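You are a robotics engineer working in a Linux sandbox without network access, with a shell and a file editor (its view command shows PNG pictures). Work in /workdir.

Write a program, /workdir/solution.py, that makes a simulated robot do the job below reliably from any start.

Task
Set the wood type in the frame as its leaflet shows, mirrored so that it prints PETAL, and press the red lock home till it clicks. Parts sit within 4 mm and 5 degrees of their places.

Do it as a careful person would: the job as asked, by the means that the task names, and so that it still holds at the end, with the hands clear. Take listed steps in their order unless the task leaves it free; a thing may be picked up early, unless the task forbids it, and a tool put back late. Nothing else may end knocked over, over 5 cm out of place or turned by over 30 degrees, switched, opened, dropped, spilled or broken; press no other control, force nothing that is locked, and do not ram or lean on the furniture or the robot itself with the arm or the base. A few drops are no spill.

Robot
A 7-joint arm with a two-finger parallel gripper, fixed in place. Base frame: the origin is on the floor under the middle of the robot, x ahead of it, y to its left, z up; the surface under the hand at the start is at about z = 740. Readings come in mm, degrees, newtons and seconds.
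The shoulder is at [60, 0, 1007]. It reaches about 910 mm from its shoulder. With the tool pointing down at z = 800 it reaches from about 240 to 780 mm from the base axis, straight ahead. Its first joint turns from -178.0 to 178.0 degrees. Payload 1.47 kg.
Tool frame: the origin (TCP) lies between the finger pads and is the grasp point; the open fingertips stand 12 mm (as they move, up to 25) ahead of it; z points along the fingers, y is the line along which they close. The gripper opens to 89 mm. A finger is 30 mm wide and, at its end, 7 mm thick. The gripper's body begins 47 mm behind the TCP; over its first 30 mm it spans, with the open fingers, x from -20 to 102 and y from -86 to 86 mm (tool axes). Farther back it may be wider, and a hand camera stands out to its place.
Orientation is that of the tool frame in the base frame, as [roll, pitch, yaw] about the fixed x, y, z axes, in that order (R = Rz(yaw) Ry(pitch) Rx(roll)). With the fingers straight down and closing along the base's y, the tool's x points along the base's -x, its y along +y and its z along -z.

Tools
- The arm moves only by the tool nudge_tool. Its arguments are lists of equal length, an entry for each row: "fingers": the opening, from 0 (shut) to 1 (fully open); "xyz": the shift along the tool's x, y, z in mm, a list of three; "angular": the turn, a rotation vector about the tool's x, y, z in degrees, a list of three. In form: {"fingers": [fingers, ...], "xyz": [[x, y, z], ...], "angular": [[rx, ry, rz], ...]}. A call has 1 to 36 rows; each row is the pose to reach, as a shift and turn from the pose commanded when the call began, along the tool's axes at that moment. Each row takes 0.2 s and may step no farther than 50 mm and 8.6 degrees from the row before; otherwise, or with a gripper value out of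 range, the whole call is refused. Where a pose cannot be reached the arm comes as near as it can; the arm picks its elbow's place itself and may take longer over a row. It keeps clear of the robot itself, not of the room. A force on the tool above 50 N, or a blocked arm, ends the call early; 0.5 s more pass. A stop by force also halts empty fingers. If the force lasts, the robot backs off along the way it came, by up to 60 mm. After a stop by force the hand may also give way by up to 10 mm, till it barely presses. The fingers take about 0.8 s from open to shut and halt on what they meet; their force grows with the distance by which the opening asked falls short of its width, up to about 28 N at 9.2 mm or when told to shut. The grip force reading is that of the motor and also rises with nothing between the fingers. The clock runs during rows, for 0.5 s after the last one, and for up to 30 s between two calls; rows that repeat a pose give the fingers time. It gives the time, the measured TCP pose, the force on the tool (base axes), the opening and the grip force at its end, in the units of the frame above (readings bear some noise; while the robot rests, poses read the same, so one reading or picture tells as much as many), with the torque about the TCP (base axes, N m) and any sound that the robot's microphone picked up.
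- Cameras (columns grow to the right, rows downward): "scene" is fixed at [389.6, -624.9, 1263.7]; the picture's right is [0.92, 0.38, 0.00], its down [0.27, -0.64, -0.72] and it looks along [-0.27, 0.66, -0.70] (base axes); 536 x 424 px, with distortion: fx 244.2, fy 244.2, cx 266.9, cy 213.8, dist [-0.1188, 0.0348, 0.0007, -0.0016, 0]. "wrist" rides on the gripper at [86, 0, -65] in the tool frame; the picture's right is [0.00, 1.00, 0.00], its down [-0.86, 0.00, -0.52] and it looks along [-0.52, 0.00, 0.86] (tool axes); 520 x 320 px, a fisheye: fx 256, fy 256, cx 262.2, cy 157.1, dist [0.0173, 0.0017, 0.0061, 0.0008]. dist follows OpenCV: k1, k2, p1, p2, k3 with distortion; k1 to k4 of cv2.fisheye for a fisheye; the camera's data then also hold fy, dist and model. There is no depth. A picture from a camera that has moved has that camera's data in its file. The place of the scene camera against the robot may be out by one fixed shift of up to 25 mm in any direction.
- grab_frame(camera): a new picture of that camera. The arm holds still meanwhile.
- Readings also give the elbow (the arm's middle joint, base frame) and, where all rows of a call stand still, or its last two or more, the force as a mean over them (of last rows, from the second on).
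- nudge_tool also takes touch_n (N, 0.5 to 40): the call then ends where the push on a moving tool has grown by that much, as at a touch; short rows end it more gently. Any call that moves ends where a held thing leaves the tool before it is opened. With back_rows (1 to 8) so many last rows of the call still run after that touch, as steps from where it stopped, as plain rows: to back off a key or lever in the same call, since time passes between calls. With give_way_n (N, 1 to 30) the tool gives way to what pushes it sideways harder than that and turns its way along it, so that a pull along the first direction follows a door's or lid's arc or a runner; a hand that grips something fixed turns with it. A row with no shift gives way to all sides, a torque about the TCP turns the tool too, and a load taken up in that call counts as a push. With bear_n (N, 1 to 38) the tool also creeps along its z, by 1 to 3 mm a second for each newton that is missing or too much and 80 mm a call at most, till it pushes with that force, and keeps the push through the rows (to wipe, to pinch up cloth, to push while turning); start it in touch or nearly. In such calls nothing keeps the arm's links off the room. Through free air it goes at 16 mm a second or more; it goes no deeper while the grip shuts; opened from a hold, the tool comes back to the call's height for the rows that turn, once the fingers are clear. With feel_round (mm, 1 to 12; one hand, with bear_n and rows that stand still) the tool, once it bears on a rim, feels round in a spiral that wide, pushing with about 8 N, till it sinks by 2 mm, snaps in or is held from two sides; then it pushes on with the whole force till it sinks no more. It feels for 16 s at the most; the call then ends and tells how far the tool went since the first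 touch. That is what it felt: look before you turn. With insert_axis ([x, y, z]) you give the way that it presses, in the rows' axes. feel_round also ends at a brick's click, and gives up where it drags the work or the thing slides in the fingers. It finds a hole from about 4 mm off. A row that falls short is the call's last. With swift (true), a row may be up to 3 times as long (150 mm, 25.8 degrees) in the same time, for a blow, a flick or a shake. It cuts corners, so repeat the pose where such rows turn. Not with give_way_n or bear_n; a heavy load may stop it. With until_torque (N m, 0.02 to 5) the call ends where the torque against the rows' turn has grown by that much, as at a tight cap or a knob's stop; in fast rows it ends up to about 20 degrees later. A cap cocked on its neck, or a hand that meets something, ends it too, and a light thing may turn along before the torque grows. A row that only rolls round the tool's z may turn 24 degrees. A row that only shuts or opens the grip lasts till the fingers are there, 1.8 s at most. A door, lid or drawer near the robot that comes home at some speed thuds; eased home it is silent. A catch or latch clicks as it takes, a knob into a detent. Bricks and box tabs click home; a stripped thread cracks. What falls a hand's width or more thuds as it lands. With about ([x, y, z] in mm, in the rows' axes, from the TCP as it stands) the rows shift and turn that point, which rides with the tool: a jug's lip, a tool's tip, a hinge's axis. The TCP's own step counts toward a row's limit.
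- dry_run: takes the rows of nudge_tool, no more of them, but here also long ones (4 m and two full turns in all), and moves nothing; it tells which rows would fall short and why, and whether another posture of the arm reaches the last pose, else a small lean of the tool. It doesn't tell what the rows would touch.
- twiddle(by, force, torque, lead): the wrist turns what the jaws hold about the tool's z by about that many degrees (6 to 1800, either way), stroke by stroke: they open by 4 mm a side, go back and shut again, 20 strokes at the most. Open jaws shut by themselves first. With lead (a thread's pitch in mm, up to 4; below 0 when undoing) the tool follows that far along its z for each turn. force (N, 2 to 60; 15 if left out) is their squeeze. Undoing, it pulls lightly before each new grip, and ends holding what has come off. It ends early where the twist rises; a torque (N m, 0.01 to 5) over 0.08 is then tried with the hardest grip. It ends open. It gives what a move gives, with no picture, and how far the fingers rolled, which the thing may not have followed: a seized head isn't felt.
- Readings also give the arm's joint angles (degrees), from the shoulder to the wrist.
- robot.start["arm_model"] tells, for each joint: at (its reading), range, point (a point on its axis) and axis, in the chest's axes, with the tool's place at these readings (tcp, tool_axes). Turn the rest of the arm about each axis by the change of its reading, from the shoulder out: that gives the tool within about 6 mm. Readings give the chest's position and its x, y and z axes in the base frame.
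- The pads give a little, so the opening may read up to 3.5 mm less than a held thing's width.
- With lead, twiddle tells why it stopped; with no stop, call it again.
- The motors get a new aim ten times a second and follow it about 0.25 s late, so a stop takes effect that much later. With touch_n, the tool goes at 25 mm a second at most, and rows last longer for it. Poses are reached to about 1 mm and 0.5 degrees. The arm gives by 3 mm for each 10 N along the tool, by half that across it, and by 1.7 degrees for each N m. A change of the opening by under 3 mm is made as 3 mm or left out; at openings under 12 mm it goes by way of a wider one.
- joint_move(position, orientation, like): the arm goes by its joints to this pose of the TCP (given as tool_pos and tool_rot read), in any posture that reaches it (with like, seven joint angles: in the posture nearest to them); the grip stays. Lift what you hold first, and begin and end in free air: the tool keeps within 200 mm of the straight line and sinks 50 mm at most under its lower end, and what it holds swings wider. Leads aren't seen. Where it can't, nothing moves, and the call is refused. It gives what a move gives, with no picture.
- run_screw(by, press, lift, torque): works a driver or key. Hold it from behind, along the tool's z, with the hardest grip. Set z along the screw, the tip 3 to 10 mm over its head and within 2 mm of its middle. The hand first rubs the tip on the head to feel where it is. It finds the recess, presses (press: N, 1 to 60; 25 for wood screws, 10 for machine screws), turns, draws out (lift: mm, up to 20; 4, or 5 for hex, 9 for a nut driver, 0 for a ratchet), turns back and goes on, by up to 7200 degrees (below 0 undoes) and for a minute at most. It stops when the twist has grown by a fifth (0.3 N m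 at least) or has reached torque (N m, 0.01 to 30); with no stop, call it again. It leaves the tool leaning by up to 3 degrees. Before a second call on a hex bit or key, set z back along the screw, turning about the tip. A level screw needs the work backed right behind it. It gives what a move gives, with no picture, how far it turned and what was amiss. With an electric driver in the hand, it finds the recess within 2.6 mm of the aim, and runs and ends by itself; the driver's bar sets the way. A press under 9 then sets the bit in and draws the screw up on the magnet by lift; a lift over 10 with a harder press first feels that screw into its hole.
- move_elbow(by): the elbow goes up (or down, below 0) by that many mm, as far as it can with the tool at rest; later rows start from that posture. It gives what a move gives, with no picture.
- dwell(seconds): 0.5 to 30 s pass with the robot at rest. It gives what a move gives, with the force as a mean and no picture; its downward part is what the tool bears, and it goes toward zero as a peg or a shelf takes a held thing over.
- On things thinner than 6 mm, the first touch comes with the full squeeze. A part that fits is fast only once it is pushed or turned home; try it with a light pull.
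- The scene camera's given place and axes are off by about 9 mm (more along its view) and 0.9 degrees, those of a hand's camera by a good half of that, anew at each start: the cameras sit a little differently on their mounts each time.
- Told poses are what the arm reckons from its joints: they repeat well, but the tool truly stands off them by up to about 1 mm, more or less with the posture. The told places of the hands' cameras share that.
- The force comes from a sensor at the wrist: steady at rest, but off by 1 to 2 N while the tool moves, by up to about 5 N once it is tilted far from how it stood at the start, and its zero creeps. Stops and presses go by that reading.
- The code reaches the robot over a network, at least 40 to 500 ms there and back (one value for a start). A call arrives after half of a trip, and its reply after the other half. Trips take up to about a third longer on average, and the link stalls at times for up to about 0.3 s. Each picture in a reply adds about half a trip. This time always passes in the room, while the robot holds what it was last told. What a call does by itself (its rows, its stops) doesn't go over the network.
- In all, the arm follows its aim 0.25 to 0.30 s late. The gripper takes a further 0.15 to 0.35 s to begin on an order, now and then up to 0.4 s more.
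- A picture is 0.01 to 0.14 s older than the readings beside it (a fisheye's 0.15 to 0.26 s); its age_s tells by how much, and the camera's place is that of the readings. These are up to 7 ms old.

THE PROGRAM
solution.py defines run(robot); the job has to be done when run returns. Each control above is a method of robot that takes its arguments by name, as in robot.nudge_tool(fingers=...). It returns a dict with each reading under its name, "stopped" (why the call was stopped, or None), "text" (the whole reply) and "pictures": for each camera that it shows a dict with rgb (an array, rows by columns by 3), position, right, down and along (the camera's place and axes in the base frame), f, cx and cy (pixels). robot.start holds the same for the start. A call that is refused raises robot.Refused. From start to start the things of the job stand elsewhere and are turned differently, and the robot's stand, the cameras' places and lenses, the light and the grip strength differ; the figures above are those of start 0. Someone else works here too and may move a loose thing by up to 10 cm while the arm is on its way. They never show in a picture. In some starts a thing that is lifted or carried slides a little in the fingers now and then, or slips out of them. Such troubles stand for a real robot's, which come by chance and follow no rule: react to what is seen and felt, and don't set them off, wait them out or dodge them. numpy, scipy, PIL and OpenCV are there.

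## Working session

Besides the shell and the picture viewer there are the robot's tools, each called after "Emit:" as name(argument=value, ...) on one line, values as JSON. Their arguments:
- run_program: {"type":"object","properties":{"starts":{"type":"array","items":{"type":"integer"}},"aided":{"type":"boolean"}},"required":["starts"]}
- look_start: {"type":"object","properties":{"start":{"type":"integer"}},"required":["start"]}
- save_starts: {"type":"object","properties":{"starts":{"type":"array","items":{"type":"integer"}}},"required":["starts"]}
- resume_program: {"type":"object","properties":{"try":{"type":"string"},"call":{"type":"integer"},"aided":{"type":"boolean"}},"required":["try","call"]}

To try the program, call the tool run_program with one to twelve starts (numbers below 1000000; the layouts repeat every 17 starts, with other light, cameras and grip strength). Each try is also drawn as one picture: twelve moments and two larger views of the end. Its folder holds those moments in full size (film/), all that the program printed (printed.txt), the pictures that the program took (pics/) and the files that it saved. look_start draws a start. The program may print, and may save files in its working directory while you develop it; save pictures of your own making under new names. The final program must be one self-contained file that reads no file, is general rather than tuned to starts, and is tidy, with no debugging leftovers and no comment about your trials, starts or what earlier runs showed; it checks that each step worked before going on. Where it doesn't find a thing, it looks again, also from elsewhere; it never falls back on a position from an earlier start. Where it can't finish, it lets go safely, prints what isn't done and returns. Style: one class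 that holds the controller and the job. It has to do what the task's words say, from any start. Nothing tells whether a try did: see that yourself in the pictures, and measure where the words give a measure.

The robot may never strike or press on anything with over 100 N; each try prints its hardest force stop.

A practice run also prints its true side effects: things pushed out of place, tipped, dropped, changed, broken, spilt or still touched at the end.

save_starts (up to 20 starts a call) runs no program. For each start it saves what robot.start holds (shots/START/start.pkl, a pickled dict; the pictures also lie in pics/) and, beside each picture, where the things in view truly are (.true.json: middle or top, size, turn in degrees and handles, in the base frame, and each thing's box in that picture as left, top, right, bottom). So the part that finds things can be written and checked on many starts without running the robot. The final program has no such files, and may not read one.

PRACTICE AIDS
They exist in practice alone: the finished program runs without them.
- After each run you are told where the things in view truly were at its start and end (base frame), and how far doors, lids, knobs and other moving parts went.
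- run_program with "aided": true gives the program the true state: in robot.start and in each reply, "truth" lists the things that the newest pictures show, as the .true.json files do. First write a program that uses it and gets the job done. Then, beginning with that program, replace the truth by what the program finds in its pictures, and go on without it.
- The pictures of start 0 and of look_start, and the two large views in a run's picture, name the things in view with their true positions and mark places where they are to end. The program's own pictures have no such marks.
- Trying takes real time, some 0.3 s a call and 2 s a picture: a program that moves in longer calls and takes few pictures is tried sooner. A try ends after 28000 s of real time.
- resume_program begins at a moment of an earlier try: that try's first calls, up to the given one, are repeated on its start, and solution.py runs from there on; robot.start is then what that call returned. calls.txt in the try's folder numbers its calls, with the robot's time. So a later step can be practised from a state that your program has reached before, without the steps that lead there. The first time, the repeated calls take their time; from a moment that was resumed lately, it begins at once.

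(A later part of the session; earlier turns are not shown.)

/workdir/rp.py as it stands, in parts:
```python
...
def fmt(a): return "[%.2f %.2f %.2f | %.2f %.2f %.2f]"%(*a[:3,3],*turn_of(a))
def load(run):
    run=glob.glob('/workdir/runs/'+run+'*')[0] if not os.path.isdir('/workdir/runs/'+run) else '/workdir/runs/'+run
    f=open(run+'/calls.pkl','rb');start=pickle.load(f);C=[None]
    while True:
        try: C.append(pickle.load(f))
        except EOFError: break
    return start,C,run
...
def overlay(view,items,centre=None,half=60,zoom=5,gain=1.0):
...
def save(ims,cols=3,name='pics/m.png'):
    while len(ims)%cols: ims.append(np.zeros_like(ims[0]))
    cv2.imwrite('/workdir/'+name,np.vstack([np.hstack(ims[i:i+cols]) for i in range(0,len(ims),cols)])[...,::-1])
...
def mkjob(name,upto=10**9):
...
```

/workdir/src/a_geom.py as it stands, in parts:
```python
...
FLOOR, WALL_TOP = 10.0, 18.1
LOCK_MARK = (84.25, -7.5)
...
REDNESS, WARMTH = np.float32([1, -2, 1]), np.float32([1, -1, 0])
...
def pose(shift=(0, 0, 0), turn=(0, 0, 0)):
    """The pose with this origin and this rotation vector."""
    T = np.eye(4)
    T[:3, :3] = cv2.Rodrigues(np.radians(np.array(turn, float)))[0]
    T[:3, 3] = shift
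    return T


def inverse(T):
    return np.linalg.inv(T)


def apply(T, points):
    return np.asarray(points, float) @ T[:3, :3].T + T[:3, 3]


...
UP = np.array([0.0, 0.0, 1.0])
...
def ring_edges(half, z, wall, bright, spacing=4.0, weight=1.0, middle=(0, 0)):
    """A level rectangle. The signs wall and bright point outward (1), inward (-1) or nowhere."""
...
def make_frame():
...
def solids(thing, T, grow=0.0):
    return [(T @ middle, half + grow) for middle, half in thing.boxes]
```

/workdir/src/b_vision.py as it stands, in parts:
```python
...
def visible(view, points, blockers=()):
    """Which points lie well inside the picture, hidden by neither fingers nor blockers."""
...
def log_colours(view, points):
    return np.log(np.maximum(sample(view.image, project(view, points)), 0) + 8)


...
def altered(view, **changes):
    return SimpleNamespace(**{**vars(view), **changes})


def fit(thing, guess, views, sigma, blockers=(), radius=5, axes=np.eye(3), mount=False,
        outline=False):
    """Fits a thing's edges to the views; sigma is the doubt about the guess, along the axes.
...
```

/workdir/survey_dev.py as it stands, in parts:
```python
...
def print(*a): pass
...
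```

```bash
cd /workdir; sed -n 1,40p runs/011_start34/log.txt | cut -c1-200; cat > t1.py <<'E'
from rp import *
job=mkjob('011_start34',104)
F=pickle.load(open('runs/011_start34/fits.pkl','rb'))
for f in F:
    if 100<=f[0]<=120: print(f[0],f[1],fmt(f[2]),round(f[3],2),round(f[4]),f[5])
v=job.V(104)[0]
p=job.P['fern']
T=[f for f in F if f[0]==104][0][2]
save([overlay(v,[],None,zoom=2),overlay(v,[(p,p.pose,(255,0,0)),(p,T,(0,255,0))],None,zoom=2)],cols=1)
E
python3 t1.py
```

```text
  6     9   elbow [5.7, -14.5, -24.7, 139.6, -7.7, 54.1, -83.8]
  7    10   elbow [5.7, -14.5, -24.7, 139.6, -7.7, 54.1, -83.8]
  9    13   elbow [-8.5, -16.8, -36.0, 140.2, -12.0, 53.8, -80.6]
 10    14   elbow [-8.5, -16.8, -36.0, 140.1, -12.0, 53.8, -80.6]
 12    17   elbow [-23.2, -19.1, -46.4, 139.2, -16.7, 55.7, -76.2]
 13    19   elbow [-36.6, -15.9, -33.9, 139.6, -10.8, 54.5, -80.9]
 15    25   elbow [-15.1, 32.8, -28.9, 84.5, 16.4, 66.9, 80.2]
 16    26   elbow [-28.0, 30.2, -11.6, 84.9, 6.2, 65.5, 86.2]
 26    41   elbow [32.2, 31.5, 20.7, 84.7, -11.8, 66.2, 96.9]
 27    42   elbow [32.2, 31.5, 20.7, 84.7, -11.8, 66.1, 96.9]
 28    42 leaflet 0.81 [708.0 -28.0 742.0 | 0.0 0.0 -86.0]
 28    42 frame 0.69 [546.0 -36.0 755.0 | 0.0 0.0 90.0]
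 37    65   elbow [-44.3, 23.0, 29.1, 118.4, 29.3, 53.2, -122.9]
 38    66   elbow [-44.3, 23.0, 29.1, 118.4, 29.3, 53.2, -122.9]
 40    70   elbow [-31.0, 15.7, 27.8, 123.7, -11.1, 42.7, -136.7]
 41    71   elbow [-31.0, 15.7, 27.8, 123.7, -11.1, 42.7, -136.7]
 42    71 frame 0.66 [546.0 -32.0 755.0 | 0.0 0.0 95.0]
 42    71 rough 6 0.78 [544.0 -34.3 738.2 | 0.1 -0.2 -87.6] [5.5 -1.7 11.0 | -0.2 -0.3 -0.3]
 43    75   elbow [-26.9, 17.7, 23.3, 124.0, -10.8, 40.2, -112.2]
 44    76   elbow [-26.9, 17.6, 23.3, 124.0, -10.8, 40.2, -112.2]
 46    81   stop stopped in row 7: the force on the tool chang 6.8 0.1 [-0.1, 0.1, 0.2] 0.0
 47    82 floor 750.0391639310836 [-2.2, 0.0, 4.4]
 48    84 calib 0.72 [544.1 -34.4 740.0 | -0.0 0.1 -87.4] [3.3 -0.1 10.1 | 0.2 0.4 -0.5]
 48    84 leaflet 0.8 [704.0 -24.0 742.0 | 0.0 0.0 -86.0]
 48    84 not seen bar 11 False
 48    84 seen fern 11 0.89 145 [517.4 -297.7 761.1 | -0.1 -0.3 -90.1] up 2+1 tilt 0.3
 48    84 seen L 11 0.46 223 [414.7 -113.9 754.0 | -2.5 3.7 21.1] up 2+1 tilt 4.4
 48    84 seen A 11 0.56 307 [595.4 303.1 756.8 | -1.9 -1.5 -45.8] up 2+1 tilt 2.4
 48    84 seen T 11 0.58 219 [531.2 160.4 757.3 | 0.7 1.1 136.2] up 2+1 tilt 1.0
 48    84 seen E 11 0.55 258 [652.3 -90.1 752.1 | -2.9 4.5 59.3] up 2+1 tilt 5.1
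 48    84 seen P 11 0.61 279 [527.4 238.7 757.8 | -0.4 -1.1 -87.8] up 2+1 tilt 1.0
 48    84 seen tulip 11 0.63 249 [612.5 206.4 757.3 | -2.0 -0.6 -88.5] up 2+1 tilt 1.9
 48    84 seen lock 11 0.55 124 [416.3 -250.6 748.4 | -117.0 -136.0 -3.1] up 2-1 tilt 2.0
 49   102   elbow [26.3, 34.9, 37.4, 84.7, -22.0, 67.9, -77.2]
 50   103   elbow [32.6, 32.5, 28.4, 85.1, -16.2, 66.5, -80.6]
 52   106   elbow [19.8, 31.5, 22.6, 84.9, -12.8, 66.1, -82.6]
 53   107   elbow [19.8, 31.5, 22.6, 84.9, -12.8, 66.1, -82.6]
 72   140   elbow [34.1, -15.1, 28.7, 139.9, 9.1, 54.0, 82.4]
 73   141   elbow [34.1, -15.1, 28.7, 139.9, 9.1, 54.0, 82.4]
 74   141 seen bar 22 0.6 377 [609.3 -295.6 751.2 | -1.1 -1.0 90.3] up 2+1 tilt 1.4
101 fern [519.80 -296.27 759.84 | 1.95 -0.30 -90.14] 0.52 182 0.9425129890441895
101 fern [519.10 -294.92 757.98 | -1.26 -0.33 -89.11] 0.85 298 0.9287006855010986
101 fern [519.13 -294.96 758.03 | -1.52 -0.60 -89.07] 0.86 303 0.9288038015365601
101 fern [519.11 -294.94 757.99 | -1.37 -0.47 -89.10] 0.85 300 0.9289737343788147
101 fern [519.10 -294.93 757.99 | -1.20 -0.24 -89.10] 0.85 297 0.9285760521888733
101 fern [449.92 -249.99 752.67 | -2.60 -1.42 47.46] 0.18 68 0.75479656457901
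101 fern [457.70 -251.86 758.84 | -2.10 0.13 46.27] 0.13 55 0.775539755821228
104 fern [518.46 -294.10 758.21 | 0.10 -0.13 -90.03] 0.85 156 0.7570323348045349
108 fern [518.75 -294.63 757.90 | 0.31 -0.02 -89.34] 0.79 278 0.8990113735198975
108 fern [518.74 -294.63 757.88 | 0.16 0.08 -89.35] 0.81 284 0.9026669263839722
108 fern [518.75 -294.64 757.89 | 0.05 0.02 -89.29] 0.8 280 0.9036194086074829
108 fern [518.75 -294.65 757.88 | 0.30 -0.01 -89.35] 0.79 276 0.900100827217102
108 fern [518.77 -294.67 757.94 | 0.42 -0.33 -89.24] 0.8 279 0.8930445313453674
108 fern [450.26 -249.37 752.78 | 2.48 -0.02 34.99] 0.15 57 0.7906848788261414
108 fern [460.57 -252.74 760.69 | -1.83 -2.96 36.76] 0.12 50 0.767827033996582
111 fern [518.38 -294.43 758.11 | 0.09 -0.15 -90.10] 0.76 140 0.7636743187904358
115 fern [518.64 -294.69 757.69 | 0.12 0.26 -89.52] 0.8 281 0.9047083258628845
115 fern [518.60 -294.67 757.62 | -0.21 0.47 -89.45] 0.81 282 0.9124444723129272
115 fern [518.64 -294.68 757.69 | 0.10 0.27 -89.52] 0.8 281 0.9050214290618896
115 fern [518.62 -294.74 757.60 | 0.05 0.40 -89.59] 0.81 284 0.9081029891967773
115 fern [518.65 -294.68 757.71 | 0.23 0.16 -89.47] 0.8 280 0.9013681411743164
115 fern [449.80 -250.11 752.84 | -1.94 0.19 44.31] 0.14 58 0.7751852869987488
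115 fern [460.29 -251.94 761.56 | -1.82 -1.75 43.33] 0.13 54 0.7583761811256409
118 fern [518.41 -294.61 757.88 | -0.04 -0.18 -90.05] 0.78 144 0.743495762348175
```

View /workdir/pics/m.png

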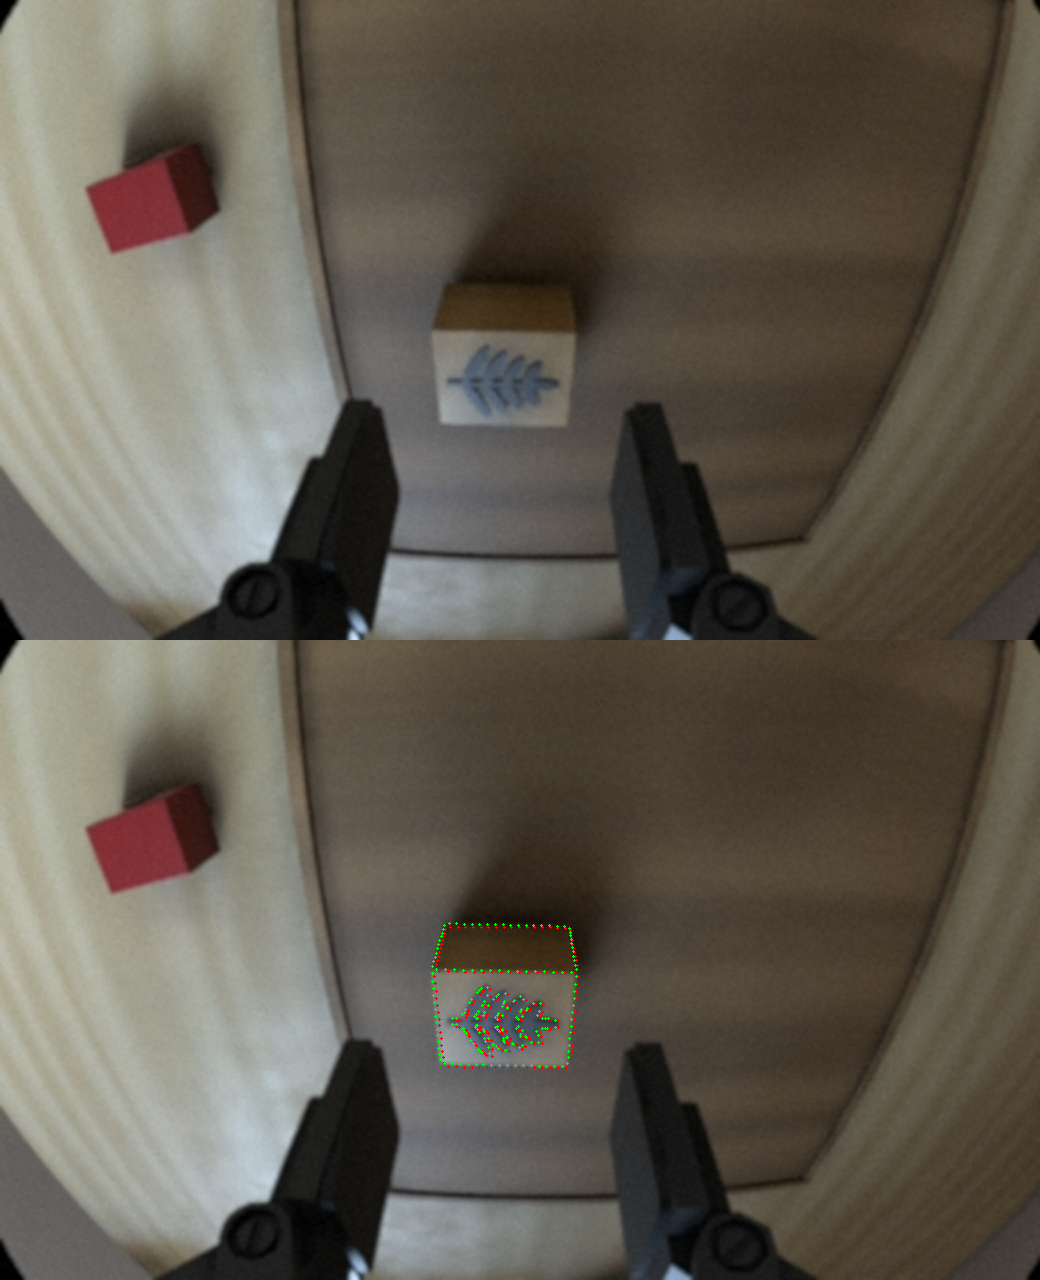

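```bash
cd /workdir; grep -n "REVIEW" runs/011_start35/log.txt; cat > t1.py <<'E'
from rp import *
F=pickle.load(open('runs/011_start35/fits.pkl','rb'))
L=[l for l in open('runs/011_start35/log.txt') if 'REVIEW' in l]
ns=[int(l.split()[0]) for l in L]
for f in F:
    if f[0] in ns: print(f[0],f[1],fmt(f[2]),round(f[3],2),round(f[4]),f[5])
E
python3 t1.py; python3 sm.py 011_start35
```

```text
165:258   555 REVIEW not in slot E None
166:258   555 REVIEW not in slot P None
258 E [624.74 0.17 762.61 | -2.30 -2.69 -78.51] 0.62 183 0.7528613209724426
258 P [629.23 -19.76 762.53 | -0.62 -0.46 -81.25] 0.49 143 0.6173591613769531
== 011_start35 The line is set and locked.
STOP@46:f/6.4 calib 0.78 
52 bar:set dn0.4[-0.4 -5.3 0.8] 
74 fern:set dn0.3[4.6 0.4 0.2] 
96 L:put lean15 STOP@106:f/0.9 
114 L:set dn0.4[4.1 0.3 0.9] 
138 A:set dn0.3[4.2 -0.2 0.3] 
162 T:set gone@166 T 
175 T:set dn0.4[4.3 0.3 0.9] 
197 E:put lean30 
215 E:set dn0.3[4.2 0.7 0.4] 
239 P:set track@250 0.69[-1.9 0.1 0.6 | 0.0 -0.1 0.0] dn0.3[4.3 0.5 0.2] REVIEW@258 not in slot E None REVIEW@258 not in slot P None E(1.9,-0.0,0.2) 
266 P:put STOP@276:f/1.0 unseen:E@282 
293 E:set dn0.2[4.6 0.3 -0.1] track@311 0.68[1.7 -0.3 -0.3 | -0.1 -0.1 0.1] 
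323 tulip:set dn0.3[4.7 -0.1 0.5] 
362 lock:put 
387 lock:put lean25 
407 lock:set dn0.4[1. 0.1 1. ] lock(1.6,-0.8,1.3) press14 None press26 snap STOP@435:short/15.5 
END 447 calls 990 s
```

```bash
cd /workdir; sed -n 140,200p runs/011_start35/log.txt | cut -c1-170; cat > t1.py <<'E'
from rp import *
job=mkjob('011_start35',257)
F=pickle.load(open('runs/011_start35/fits.pkl','rb'))
ims=[]
for n in range(250,259):
    if job.C[n][0]=='grab_frame':
        v=job.V(n)[0]
        items=[(job.P[f[1]],f[2],(0,255,0)) for f in F if f[0]==258]
        c=[f[2] for f in F if f[0]==258][1][:3,3]
        ims.append(overlay(v,[],c,half=70,zoom=4,gain=1.3));ims.append(overlay(v,items+[(job.frame,job.frame.pose,(255,0,0))],c,half=70,zoom=4,gain=1.3))
save(ims,cols=2)
E
python3 t1.py
```

```text
221   475   grip E 34.0 34.0 24.4 [-0.3, 0.2, 0.4]
223   483   elbow [40.6, 38.7, -49.8, 102.0, 35.2, 56.2, 54.0]
224   484   elbow [18.3, 29.1, -22.2, 103.5, 14.1, 50.0, 67.1]
225   484   held 0.89 148 [0.5 0.4 0.2 | 0.0 -0.5 0.1]
225   484   track 0.67 150 [0.7 -0.0 0.3 | 0.0 -0.1 -0.0]
227   488   held 0.85 142 [0.2 0.0 0.1 | 0.1 -0.4 -0.0]
227   488   track 0.65 128 [0.2 0.0 0.6 | 0.0 -0.1 -0.0]
228   492   down 0.3 [4.2 0.7 0.4] [-0.4, 0.3, -0.2]
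229   495   slid [-0.3 -0.3  0.4] [-0.1, -0.4, -0.4]
235   507   track 0.65 436 [-0.3 0.0 0.5 | 0.0 0.3 0.0]
235   507   offset T [-1.5 -0.2 -0.0 | 0.2 0.3 -0.2]
235   507   offset E [-0.6 -0.1 0.3 | 0.1 -1.4 0.6]
239   516 seen P 2 0.9 284 [579.0 266.6 757.7 | 0.8 -0.5 -10.0] up 2+1 tilt 1.0
239   516 PLAN P set w 34.0 open 48.0 lean 0 q [26.9 35.1  0.  98.9  0.  46.  36.8] 
242   520   refine [0.0 0.0 0.2 | -0.0 -0.2 0.6]
244   526   grip P 34.0 34.0 23.5 [-0.4, 0.1, 0.0]
246   532   elbow [15.9, 30.2, -22.1, 101.9, 14.7, 50.8, 64.8]
247   533   elbow [15.9, 30.2, -22.1, 101.9, 14.7, 50.8, 64.8]
248   533   held 0.88 136 [0.9 0.3 0.2 | 0.1 -0.2 0.1]
248   533   track 0.66 173 [0.8 -0.2 0.4 | 0.0 -0.1 -0.0]
250   536   held 0.88 137 [0.3 -0.0 0.2 | 0.0 -0.2 -0.1]
250   536   track 0.69 139 [-1.9 0.1 0.6 | 0.0 -0.1 0.0]
251   541   down 0.3 [4.3 0.5 0.2] [-0.2, -0.1, 0.0]
252   543   slid [ 0.5 -0.2  0.2] [0.1, -1.9, -0.2]
258   555   track 0.65 476 [0.0 -0.2 0.2 | -0.1 -0.0 0.1]
258   555 REVIEW not in slot E None
258   555 REVIEW not in slot P None
262   562 seen E 2 0.97 250 [624.9 -1.3 762.4 | -0.4 -0.9 -81.9] up 2+1 tilt 0.9
262   562   track 0.68 437 [0.1 0.1 0.4 | -0.1 -0.1 0.0]
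262   562   offset E [1.9 -0.0 0.2 | 0.1 0.1 -4.3]
266   570 seen P 2 0.9 257 [629.3 -22.3 762.2 | -0.4 0.5 -81.6] up 2+1 tilt 0.5
266   570 PLAN P put [485.  -15.  751.9] w 34.0 open 48.0 lean 0 q [ -2.3  31.5   0.  103.9   0.   44.6  79.3] [ -2.   11.    0.  138.3   0.   30.7  79.3]
267   583   elbow [16.8, 30.9, -21.8, 102.8, 15.0, 49.1, 69.4]
268   584   elbow [1.0, 29.0, -3.7, 103.1, 2.8, 47.9, 77.4]
270   586   refine [0.5 0.2 0.4 | -0.1 -0.1 -0.4]
272   592   grip P 34.0 34.0 25.3 [-0.9, -1.0, 0.3]
276   601   stop stopped in row 9: the force on the tool chang 1.0 0.2 [-0.3, 0.0, 0.4] 34.0
282   613 not seen E 2 False
283   619   elbow [-27.2, 31.1, 31.2, 103.2, -19.9, 51.2, -122.1]
284   620   elbow [-20.7, 29.4, 23.5, 103.5, -14.6, 50.2, -125.5]
287   630   elbow [20.8, 29.4, -23.9, 103.6, 15.2, 50.1, 125.0]
288   632   elbow [4.9, 27.3, -5.6, 103.9, 3.6, 48.9, 132.6]
289   632 seen E 4 0.93 257 [480.9 6.1 752.7 | 0.6 0.1 -78.5] up 2+1 tilt 0.6
293   642 seen E 2 0.86 288 [481.5 7.2 751.4 | 0.8 1.1 -77.9] up 2+1 tilt 1.3
293   642 PLAN E set w 34.0 open 48.0 lean 0 q [  0.1  11.    0.  138.8   0.   30.3  78. ] 
296   648   refine [-0.1 0.2 0.2 | 0.0 0.1 -0.2]
298   654   grip E 34.0 34.3 26.2 [-0.2, 0.2, 0.4]
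301   658   held 0.79 134 [0.1 0.4 0.5 | -0.0 -0.6 0.2]
301   658   track 0.59 139 [-0.1 -0.3 0.4 | 0.0 -0.2 -0.1]
303   662   held 0.82 136 [0.1 0.0 0.2 | -0.0 0.1 0.1]
303   662   track 0.57 112 [-0.1 0.3 0.7 | 0.0 -0.1 -0.0]
304   666   down 0.2 [ 4.6  0.3 -0.1] [-0.3, -0.2, -0.1]
305   668   slid [ 0.3  0.1 -0.1] [0.5, -1.2, -0.4]
311   681   track 0.68 436 [1.7 -0.3 -0.3 | -0.1 -0.1 0.1]
311   681   offset T [-1.5 -0.6 0.3 | -0.3 0.1 0.0]
311   681   offset E [-1.4 0.5 0.3 | -0.4 1.1 0.4]
315   688 seen P 2 0.96 115 [630.4 -20.3 761.6 | 0.6 -1.9 -80.1] up 2+1 tilt 1.8
319   696 seen P 2 0.94 278 [629.0 -21.3 762.0 | -0.7 -0.3 -80.2] up 2+1 tilt 0.7
319   696   track 0.59 425 [-1.1 0.3 0.2 | -0.1 0.1 -0.0]
319   696   offset P [1.0 -0.2 -0.1 | 0.1 -0.1 -2.5]
323   706 seen tulip 2 0.89 272 [658.4 263.0 758.1 | 0.5 0.2 -91.4] up 2+1 tilt 0.5
```

View /workdir/pics/m.png

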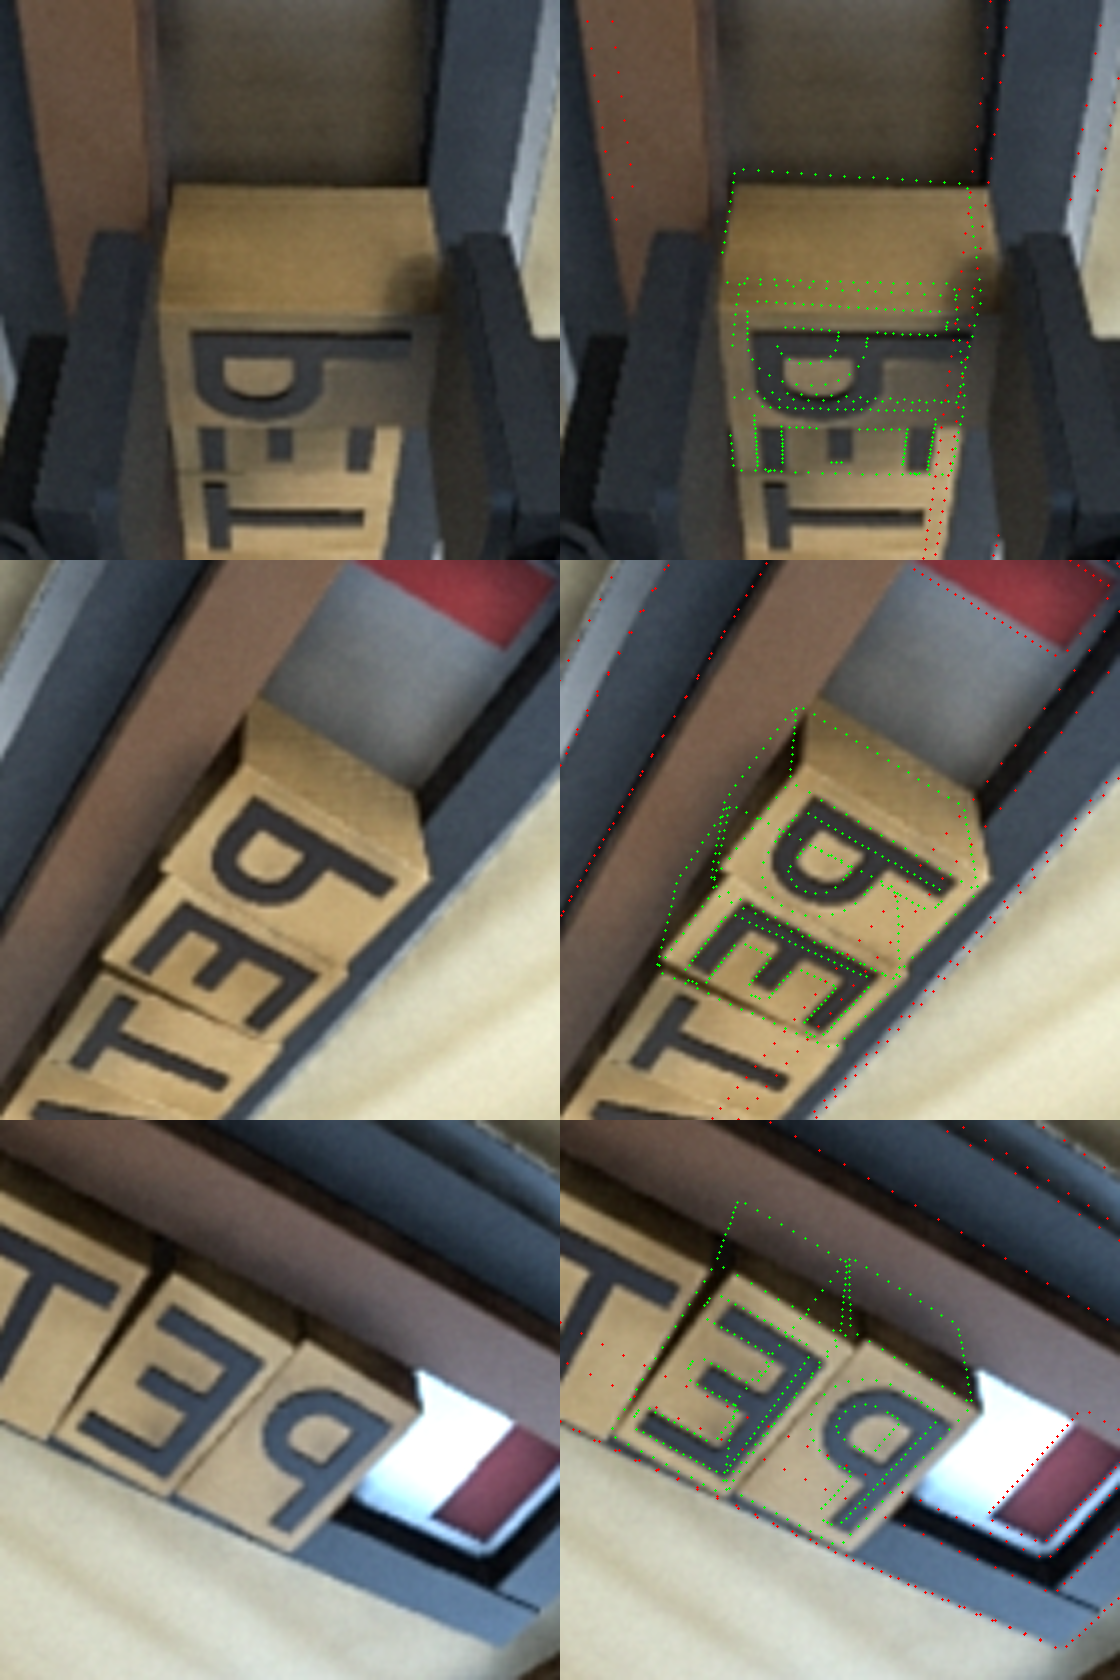

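```bash
cd /workdir; cat > t1.py <<'E'
from rp import *
job=mkjob('011_start35',249)
A=job.frame.pose.copy()
job=mkjob('011_start35',250)
B=job.frame.pose.copy()
print(fmt(A),fmt(B))
t=json.load(open(glob.glob('shots/1/pics/*scene.true.json')[0]))
print([x for x in (t if isinstance(t,list) else t.get('things',t)) if 'frame' in str(x)][:2])
ims=[]
for n in (248,250):
    v=job.V(n)[0]
    for T in (A,B):
        im=overlay(v,[(job.frame,T,(255,0,0))],apply(T,(92,0,15)),half=100,zoom=4,gain=1.5)
        ims.append(im[:480])
save(ims,cols=2)
E
python3 t1.py; grep -E "track|calib" runs/011_start35/log.txt | cut -c1-100 | awk '{print $1,$4,$5,$6,$7,$8}' | paste - - - 
```

```text
[628.46 15.56 740.40 | -0.07 -0.08 -77.80] [628.15 17.44 740.60 | -0.07 -0.08 -77.80]
[{'name': 'type frame', 'centre': [629.0, 18.0, 749.0], 'size': [223.0, 90.0, 18.0], 'yaw': -78.0, 'tilt': 0, 'foot_top_z': [740.0, 758.0], 'box': [244, 201, 322, 251]}]
48 0.78 [628.0 17.2 740.2 |	60 0.66 180 [0.2 -0.2 0.7	62 0.87 176 [0.3 -0.0 0.7
70 0.74 602 [-0.6 0.1 0.2	82 0.9 141 [0.1 0.5 0.8	84 0.86 92 [-0.0 0.1 0.9
92 0.79 430 [0.2 -0.5 -0.5	124 0.92 127 [-0.0 0.2 0.7	126 0.87 103 [0.4 0.1 0.6
134 0.63 361 [-0.2 -0.0 0.0	147 0.92 118 [-0.0 -0.2 0.4	149 0.85 100 [0.5 0.4 0.7
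157 0.74 409 [-0.5 -0.3 0.1	183 0.86 179 [1.0 0.1 0.5	185 0.81 147 [-0.2 -0.2 0.6
193 0.65 411 [-0.9 0.2 0.2	225 0.67 150 [0.7 -0.0 0.3	227 0.65 128 [0.2 0.0 0.6
235 0.65 436 [-0.3 0.0 0.5	248 0.66 173 [0.8 -0.2 0.4	250 0.69 139 [-1.9 0.1 0.6
258 0.65 476 [0.0 -0.2 0.2	262 0.68 437 [0.1 0.1 0.4	301 0.59 139 [-0.1 -0.3 0.4
303 0.57 112 [-0.1 0.3 0.7	311 0.68 436 [1.7 -0.3 -0.3	319 0.59 425 [-1.1 0.3 0.2
331 0.73 155 [-0.3 -0.2 0.3	333 0.72 147 [-0.3 0.1 0.4	341 0.67 413 [0.1 -0.1 0.1
352 0.74 778 [0.4 0.1 -0.2	417 0.77 115 [-1.3 -0.8 1.2	419 0.99 71 [-0.2 0.4 0.8
427 0.74 261 [0.3 0.4 0.1	445 0.75 634 [1.0 0.0 -0.0	
```

View /workdir/pics/m.png

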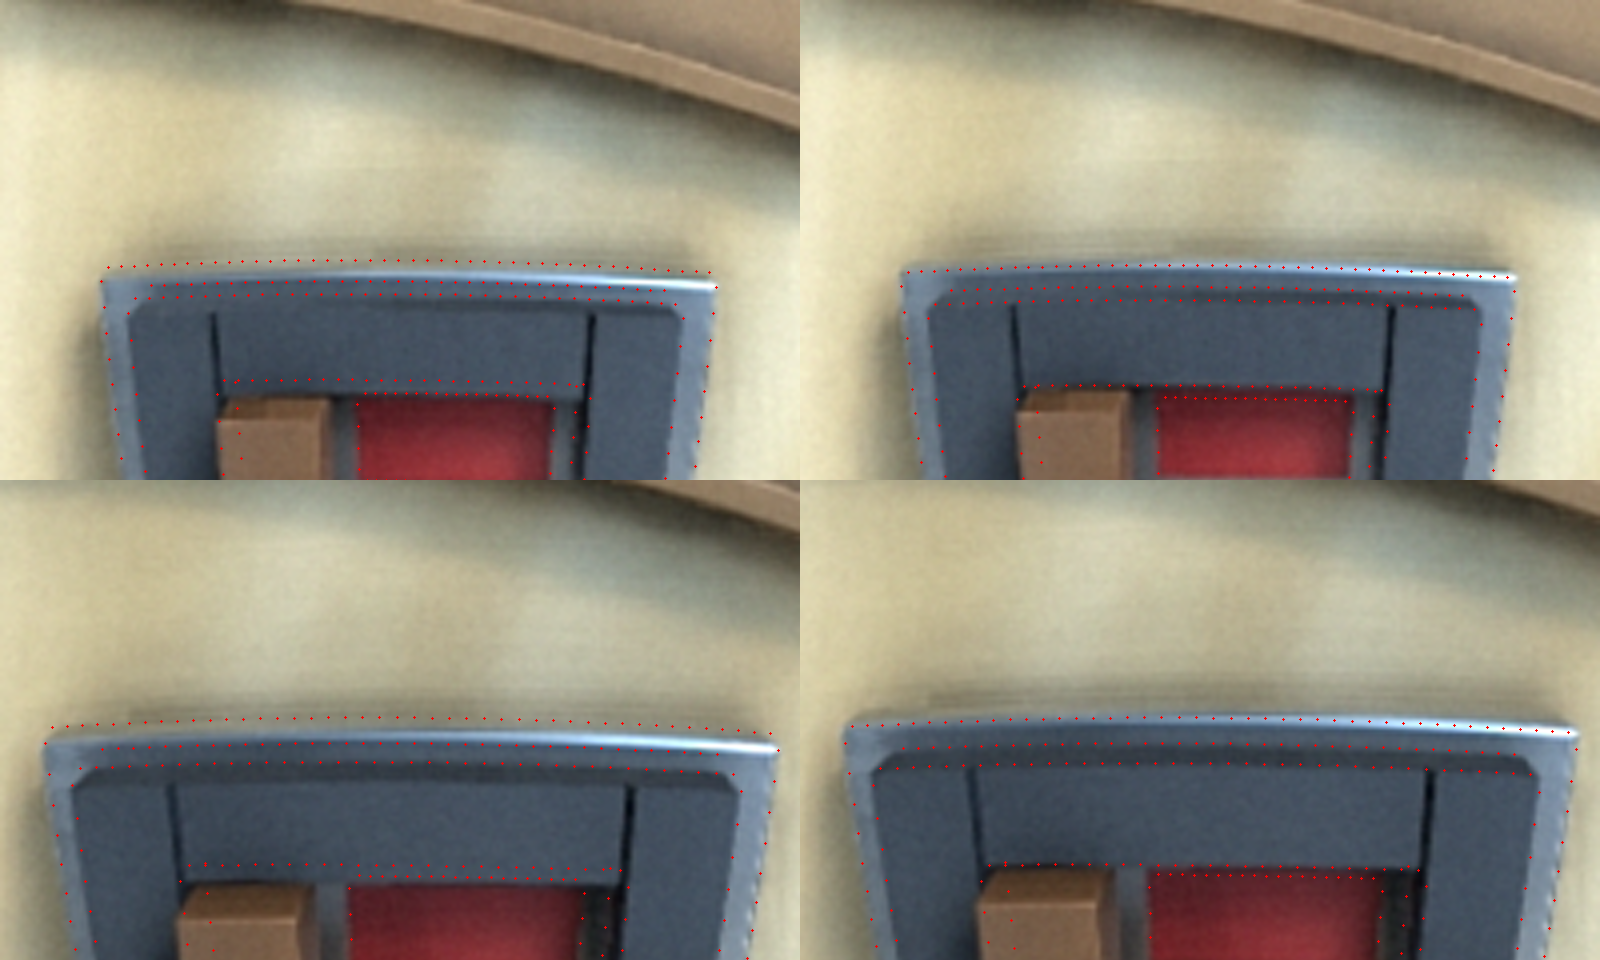

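```bash
cd /workdir; cat > t1.py <<'E'
from rp import *
name=sys.argv[1]
s,C,run=load(name)
L=[l for l in open(run+'/log.txt')]
T0=mkjob(name,int([l for l in L if 'calib' in l][-1].split()[0])).frame.pose
for i,l in enumerate(L):
    w=l.split()
    if w[2]!='track': continue
    n=int(w[0]);job=mkjob(name,n-1)
    single='held' in L[i-1]
    ns=[k for k in range(n-9,n+1) if C[k][0]=='grab_frame'][-(1 if single else 2):]
    views=job.V(*ns)
    # set parts at their slots as blockers
    bl=[b for p in job.parts if p.is_set for b in solids(p,T0@p.slot)]+solids(job.leaflet,job.leaflet.pose)
    if single:
        nm=[x for x in L[:i] if ' grip ' in x][-1].split()[3]
        F=[f for f in pickle.load(open(run+'/fits.pkl','rb')) if f[0]==n and f[1]==nm][0]
        bl+=solids(job.P[nm],F[2],1.5)
    out=[]
    for dx in (-3,-1.5,0,1.5,3):
        r=fit(job.frame,T0@pose((dx,0,0)),views,(1,1,0.4,0.1,0.1,0.5),bl,3)
        o=inverse(T0)@r.pose
        out.append('%5.1f(%3.0f)'%(o[0,3],r.found))
    print(n,len(views),' '.join(out),'y %.1f z %.1f'%(o[1,3],o[2,3]), 'was %.1f'%(inverse(T0)@mkjob(name,n).frame.pose)[0,3])
E
python3 t1.py 011_start35
```

```text
60 1  -2.6(213)  -2.6(214)   0.2(184)   0.6(207)   3.0(135) y -0.1 z 0.7 was 0.2
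62 1  -2.5(228)  -2.5(229)   0.4(166)   0.7(180)   3.2(145) y -0.2 z 0.7 was 0.5
70 2  -1.8(445)  -0.0(639)   0.0(643)   0.1(645)   2.3(449) y -0.1 z 0.3 was -0.1
82 1  -3.0(119)  -1.5(117)   0.7(117)   1.1(121)   2.6(119) y 0.3 z 0.6 was 0.0
84 1  -3.0( 90)  -1.5( 90)  -0.0( 94)   1.5( 90)   3.0( 91) y 0.5 z 0.8 was 0.0
92 2  -2.7(350)  -1.3(376)   0.2(457)   0.3(462)   2.9(355) y -0.2 z -0.9 was 0.2
124 1  -3.0(125)  -1.5(125)  -0.0(125)   1.5(125)   3.0(124) y 0.2 z 0.7 was 0.2
126 1  -2.7(102)  -0.2(102)   0.8(102)   1.3(101)   1.7(103) y 0.3 z 0.8 was 0.6
134 2  -2.8(361)  -0.2(391)   0.1(379)   0.5(370)   2.0(317) y -0.2 z -0.6 was 0.4
147 1  -3.2(120)  -1.4(122)  -0.0(119)   1.5(118)   3.0(120) y 0.0 z 0.4 was 0.4
149 1  -2.5( 89)   0.4(101)   1.0( 98)   1.4( 98)   1.8( 99) y 0.5 z 0.8 was 0.9
157 2  -3.3(322)   0.2(415)   0.3(411)   0.8(343)   1.4(331) y 0.2 z 0.2 was 0.4
183 1  -2.8(135)  -0.9(138)   1.1(181)   1.1(179)   3.3(152) y 0.2 z 0.8 was 1.4
185 1  -3.6(105)  -1.2(118)   0.9(148)   0.9(149)   3.1(126) y 0.0 z 0.7 was 1.2
193 2  -2.7(317)   0.0(424)   0.0(429)   0.4(418)   2.2(337) y -0.1 z -0.3 was 0.3
225 1  -3.1(125)  -0.8(153)   0.7(158)   1.1(175)   3.1(155) y 0.2 z 0.6 was 1.0
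227 1  -2.7( 85)  -0.9(115)   0.8(130)   1.7(105)   2.6(114) y 0.2 z 0.6 was 1.2
235 2  -1.7(357)  -0.4(452)  -0.2(449)   0.7(457)   3.0(369) y 0.2 z 0.4 was 0.9
248 1  -2.9(110)  -0.6(173)   0.4(127)   1.6(159)   2.2(163) y 0.1 z 0.5 was 1.7
250 1  -3.5( 65)  -0.5(139)  -0.5(136)   1.9(110)   2.3(117) y 0.2 z 0.5 was -0.2
258 2  -2.1(348)  -0.8(445)  -0.3(476)   0.6(408)   2.4(416) y 0.2 z 0.7 was -0.2
262 2  -1.9(336)  -0.4(434)  -0.2(430)   0.8(445)   3.0(355) y 0.2 z 0.6 was -0.1
301 1  -3.0(112)  -0.8(149)   0.6(142)   1.1(160)   3.0(150) y -0.1 z 0.6 was -0.2
303 1  -3.0( 80)  -0.9(112)   0.7(114)   1.8(105)   2.8(113) y 0.2 z 0.7 was -0.3
311 2  -2.7(275)  -0.3(381)   0.2(338)   1.1(437)   3.2(323) y -0.1 z -0.1 was 1.4
319 2  -1.4(375)  -0.9(436)  -0.2(448)   0.9(380)   2.3(416) y 0.2 z 0.6 was 0.3
331 1  -3.5( 84)  -0.4(153)  -0.4(152)   2.6(160)   2.6(159) y -0.1 z 0.3 was -0.0
333 1  -2.3( 69)  -0.7(147)  -0.6(148)   2.4( 89)   2.9( 97) y -0.0 z 0.3 was -0.3
341 2  -2.7(289)  -0.5(442)  -0.5(438)   1.0(359)   2.4(345) y 0.0 z 0.7 was -0.2
352 2  -3.4(315)  -0.2(415)  -0.0(412)   0.3(410)   0.8(364) y 0.2 z -0.3 was 0.2
417 1  -3.4( 91)  -0.9(104)  -0.7( 91)   0.0( 98)   2.7( 95) y -0.5 z 0.6 was -1.1
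419 1  -1.9( 77)  -1.6( 78)  -1.2( 79)   1.4( 76)   3.1( 75) y -0.4 z 0.8 was -1.3
427 2  -1.6(291)  -1.3(298)  -1.2(297)  -1.1(292)   2.8(210) y 0.1 z 0.5 was -1.0
445 2  -2.7(277)  -0.3(302)  -0.0(313)   0.0(319)   0.1(321) y 0.2 z 0.4 was -0.0
```

```bash
cd /workdir; cat > t1.py <<'E'
from rp import *
half=np.array([7,14.5,0.1]);T_=pose((*LOCK_MARK,FLOOR+.1))
hull=ring_edges((7,14.5),FLOOR+.2,1,0,1.5,middle=LOCK_MARK)
def mark_shift(frame,views,bl):
    # redness profile across the mark along x
    xs=np.arange(70,98,0.25)
    pts=apply(frame,np.dstack([*np.meshgrid(xs,np.arange(-18,3.,1.5)),np.full((14,len(xs)),FLOOR+.2)]))
    out=[]
    for v in views:
        seen=visible(v,pts+0.6*UP,bl)
        red=log_colours(v,pts)@REDNESS
        ok=seen.mean(0)>.7;prof=red.mean(0)
        d=np.gradient(cv2.GaussianBlur(prof[None],(0,0),2)[0])
        res=[]
        for c,sg in ((77.25,1),(91.25,-1)):
            m=np.abs(xs-c)<3.5
            if ok[np.abs(xs-c)<2].all():
                lo,hi=sorted((np.interp(c-3,xs,prof),np.interp(c+3,xs,prof)))
                i=np.argmax(sg*d*m);res.append('%.2f(%.2f)'%(xs[i]-c,hi-lo))
            else: res.append('   -   ')
        out.append(' '.join(res))
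    return ' | '.join(out)
name=sys.argv[1]
s,C,run=load(name)
L=[l for l in open(run+'/log.txt')]
T0=mkjob(name,int([l for l in L if 'calib' in l][-1].split()[0])).frame.pose
for i,l in enumerate(L):
    w=l.split()
    if w[2]!='track': continue
    n=int(w[0]);job=mkjob(name,n-1)
    single='held' in L[i-1]
    ns=[k for k in range(n-9,n+1) if C[k][0]=='grab_frame'][-(1 if single else 2):]
    views=job.V(*ns)
    bl=[b for p in job.parts if p.is_set for b in solids(p,T0@p.slot)]+solids(job.leaflet,job.leaflet.pose)+solids(job.frame,T0)
    if single:
        nm=[x for x in L[:i] if ' grip ' in x][-1].split()[3]
        F=[f for f in pickle.load(open(run+'/fits.pkl','rb')) if f[0]==n and f[1]==nm][0]
        bl+=solids(job.P[nm],F[2],1.5)
    print(n,len(views),mark_shift(T0,views,bl))
E
python3 t1.py 011_start35
```

```text
60 1    -       -   
62 1    -       -   
70 2 1.50(0.84) 0.50(0.72) | 1.75(0.50) -0.25(0.52)
82 1    -       -   
84 1    -       -   
92 2    -       -    |    -       -   
124 1    -       -   
126 1    -       -   
134 2 2.00(0.82)    -    |    -       -   
147 1    -       -   
149 1    -       -   
157 2 1.50(0.84) 1.25(0.69) |    -       -   
183 1 1.25(0.95) 1.00(0.82)
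185 1 1.00(0.95) 0.75(0.84)
193 2 1.00(0.91) 0.75(0.76) | 1.75(0.62) -0.25(0.61)
225 1 1.00(1.00) 1.00(0.88)
227 1 1.00(0.93) 0.75(0.85)
235 2 0.75(0.92) 0.75(0.83) | 1.75(0.67) 0.00(0.64)
248 1 1.00(0.98) 1.00(0.90)
250 1 1.00(1.00)    -   
258 2 1.00(0.89) 0.75(0.80) | 1.50(0.73) 0.00(0.66)
262 2 2.00(0.66) 0.25(0.60) | 1.00(0.90) 0.75(0.78)
301 1 0.75(0.97) 1.00(0.87)
303 1 0.75(0.97) 0.75(0.86)
311 2 1.00(0.89) 1.00(0.83) | 1.25(0.96) 1.25(0.89)
319 2 1.00(0.90) 0.75(0.82) | 1.25(0.76) 0.00(0.67)
331 1 1.50(0.92)    -   
333 1 1.00(0.96)    -   
341 2 1.25(0.99) 1.00(0.81) | 2.75(0.02) 0.00(0.57)
352 2    -    1.00(0.82) |    -       -   
417 1    -    0.25(0.23)
419 1    -       -   
427 2    -    -1.25(0.81) |    -    -1.50(0.09)
445 2    -       -    |    -       -   
```

```bash
cd /workdir; ls runs; cat > t2.py <<'E'
from rp import *
src=open('t1.py').read()
exec(src[src.index('def mark_shift'):src.index('name=sys')])
for name in sys.argv[1:]:
  for run in sorted(glob.glob('runs/'+name+'*')):
    name=run.split('/')[-1]
    if not os.path.exists(run+'/log.txt'): continue
    L=[l for l in open(run+'/log.txt')]
    if not any('calib' in l for l in L): continue
    n=int([l for l in L if 'calib' in l][-1].split()[0]);nr=int([l for l in L if 'rough' in l][-1].split()[0]);k=int([l for l in L if 'rough' in l][-1].split()[3])
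    job=mkjob(name,n)
    views=job.V(*[i for i in range(1,nr+1) if job.C[i][0]=='grab_frame'][-k:])
    fr=make_frame();fr.edges=fr.edges[np.abs(fr.edges[:,2]-FLOOR-.2)>.01]
    r=fit(fr,job.frame.pose,views,(1,1,.01,.1,.1,1),[],3,mount=True)
    views=[altered(v,camera=v.camera@r.correction) for v in views]
    print(name,round(r.share,2),fmt(inverse(job.frame.pose)@r.pose));print('   ',mark_shift(r.pose,views,solids(fr,r.pose)))
E
python3 t2.py 008 009 010 011
```

```text
002_start1
003_start14
004_start14
005_start14
006_start0
006_start1
006_start10
006_start11
006_start2
006_start3
006_start4
006_start5
006_start6
006_start7
006_start8
006_start9
007_start29
007_start30
007_start31
007_start32
007_start33
008_start0
009_start18
009_start19
009_start20
009_start21
009_start23
009_start25
009_start26
009_start27
009_start28
010_start17
010_start22
011_start34
011_start35Traceback (most recent call last):
  File "/workdir/t2.py", line 10, in <module>
    n=int([l for l in L if 'calib' in l][-1].split()[0]);nr=int([l for l in L if 'rough' in l][-1].split()[0]);k=int([l for l in L if 'rough' in l][-1].split()[3])
                                                                ~~~~~~~~~~~~~~~~~~~~~~~~~~~~~~^^^^
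IndexError: list index out of range
```

```bash
cd /workdir; sed -i "s/if not any('calib' in l for l in L): continue/if not any('calib' in l for l in L) or not any('rough' in l for l in L): continue/" t2.py; python3 t2.py 009 010 011
```

```text
010_start17 0.82 [-0.29 0.00 -0.00 | -0.03 0.02 0.02]
    1.25(1.03) 1.25(0.92) | 0.75(1.02) 0.25(0.95) | 1.50(1.03) 1.25(0.97) | 1.75(0.82) 0.00(0.80) |    -       -    | 1.00(0.91) 0.50(0.83)
010_start22 0.84 [-0.13 0.03 -0.01 | 0.02 -0.05 -0.16]
    1.75(0.77) 0.50(0.79) |    -       -    | 2.25(0.58) -1.00(0.62) | 2.25(0.63) 0.50(0.75) | 1.50(0.79) 0.50(0.76) | 1.50(0.90) 1.00(0.86)
011_start34 0.75 [-0.02 -0.03 -0.00 | -0.07 -0.03 0.05]
    1.75(0.82) 1.50(0.78) | 1.50(0.76) 0.50(0.70) | 1.75(0.75) 1.50(0.68) | 2.00(0.31) 0.00(0.44) |    -       -    | 1.75(0.63) 0.00(0.61)
011_start35 0.81 [-0.13 -0.00 -0.00 | -0.00 -0.01 -0.02]
    1.50(1.00) 1.25(0.89) | 1.00(0.95) 0.50(0.86) | 1.50(0.92) 1.25(0.79) | 1.50(0.66)    -    |    -       -    | 1.25(0.90)    -   
```

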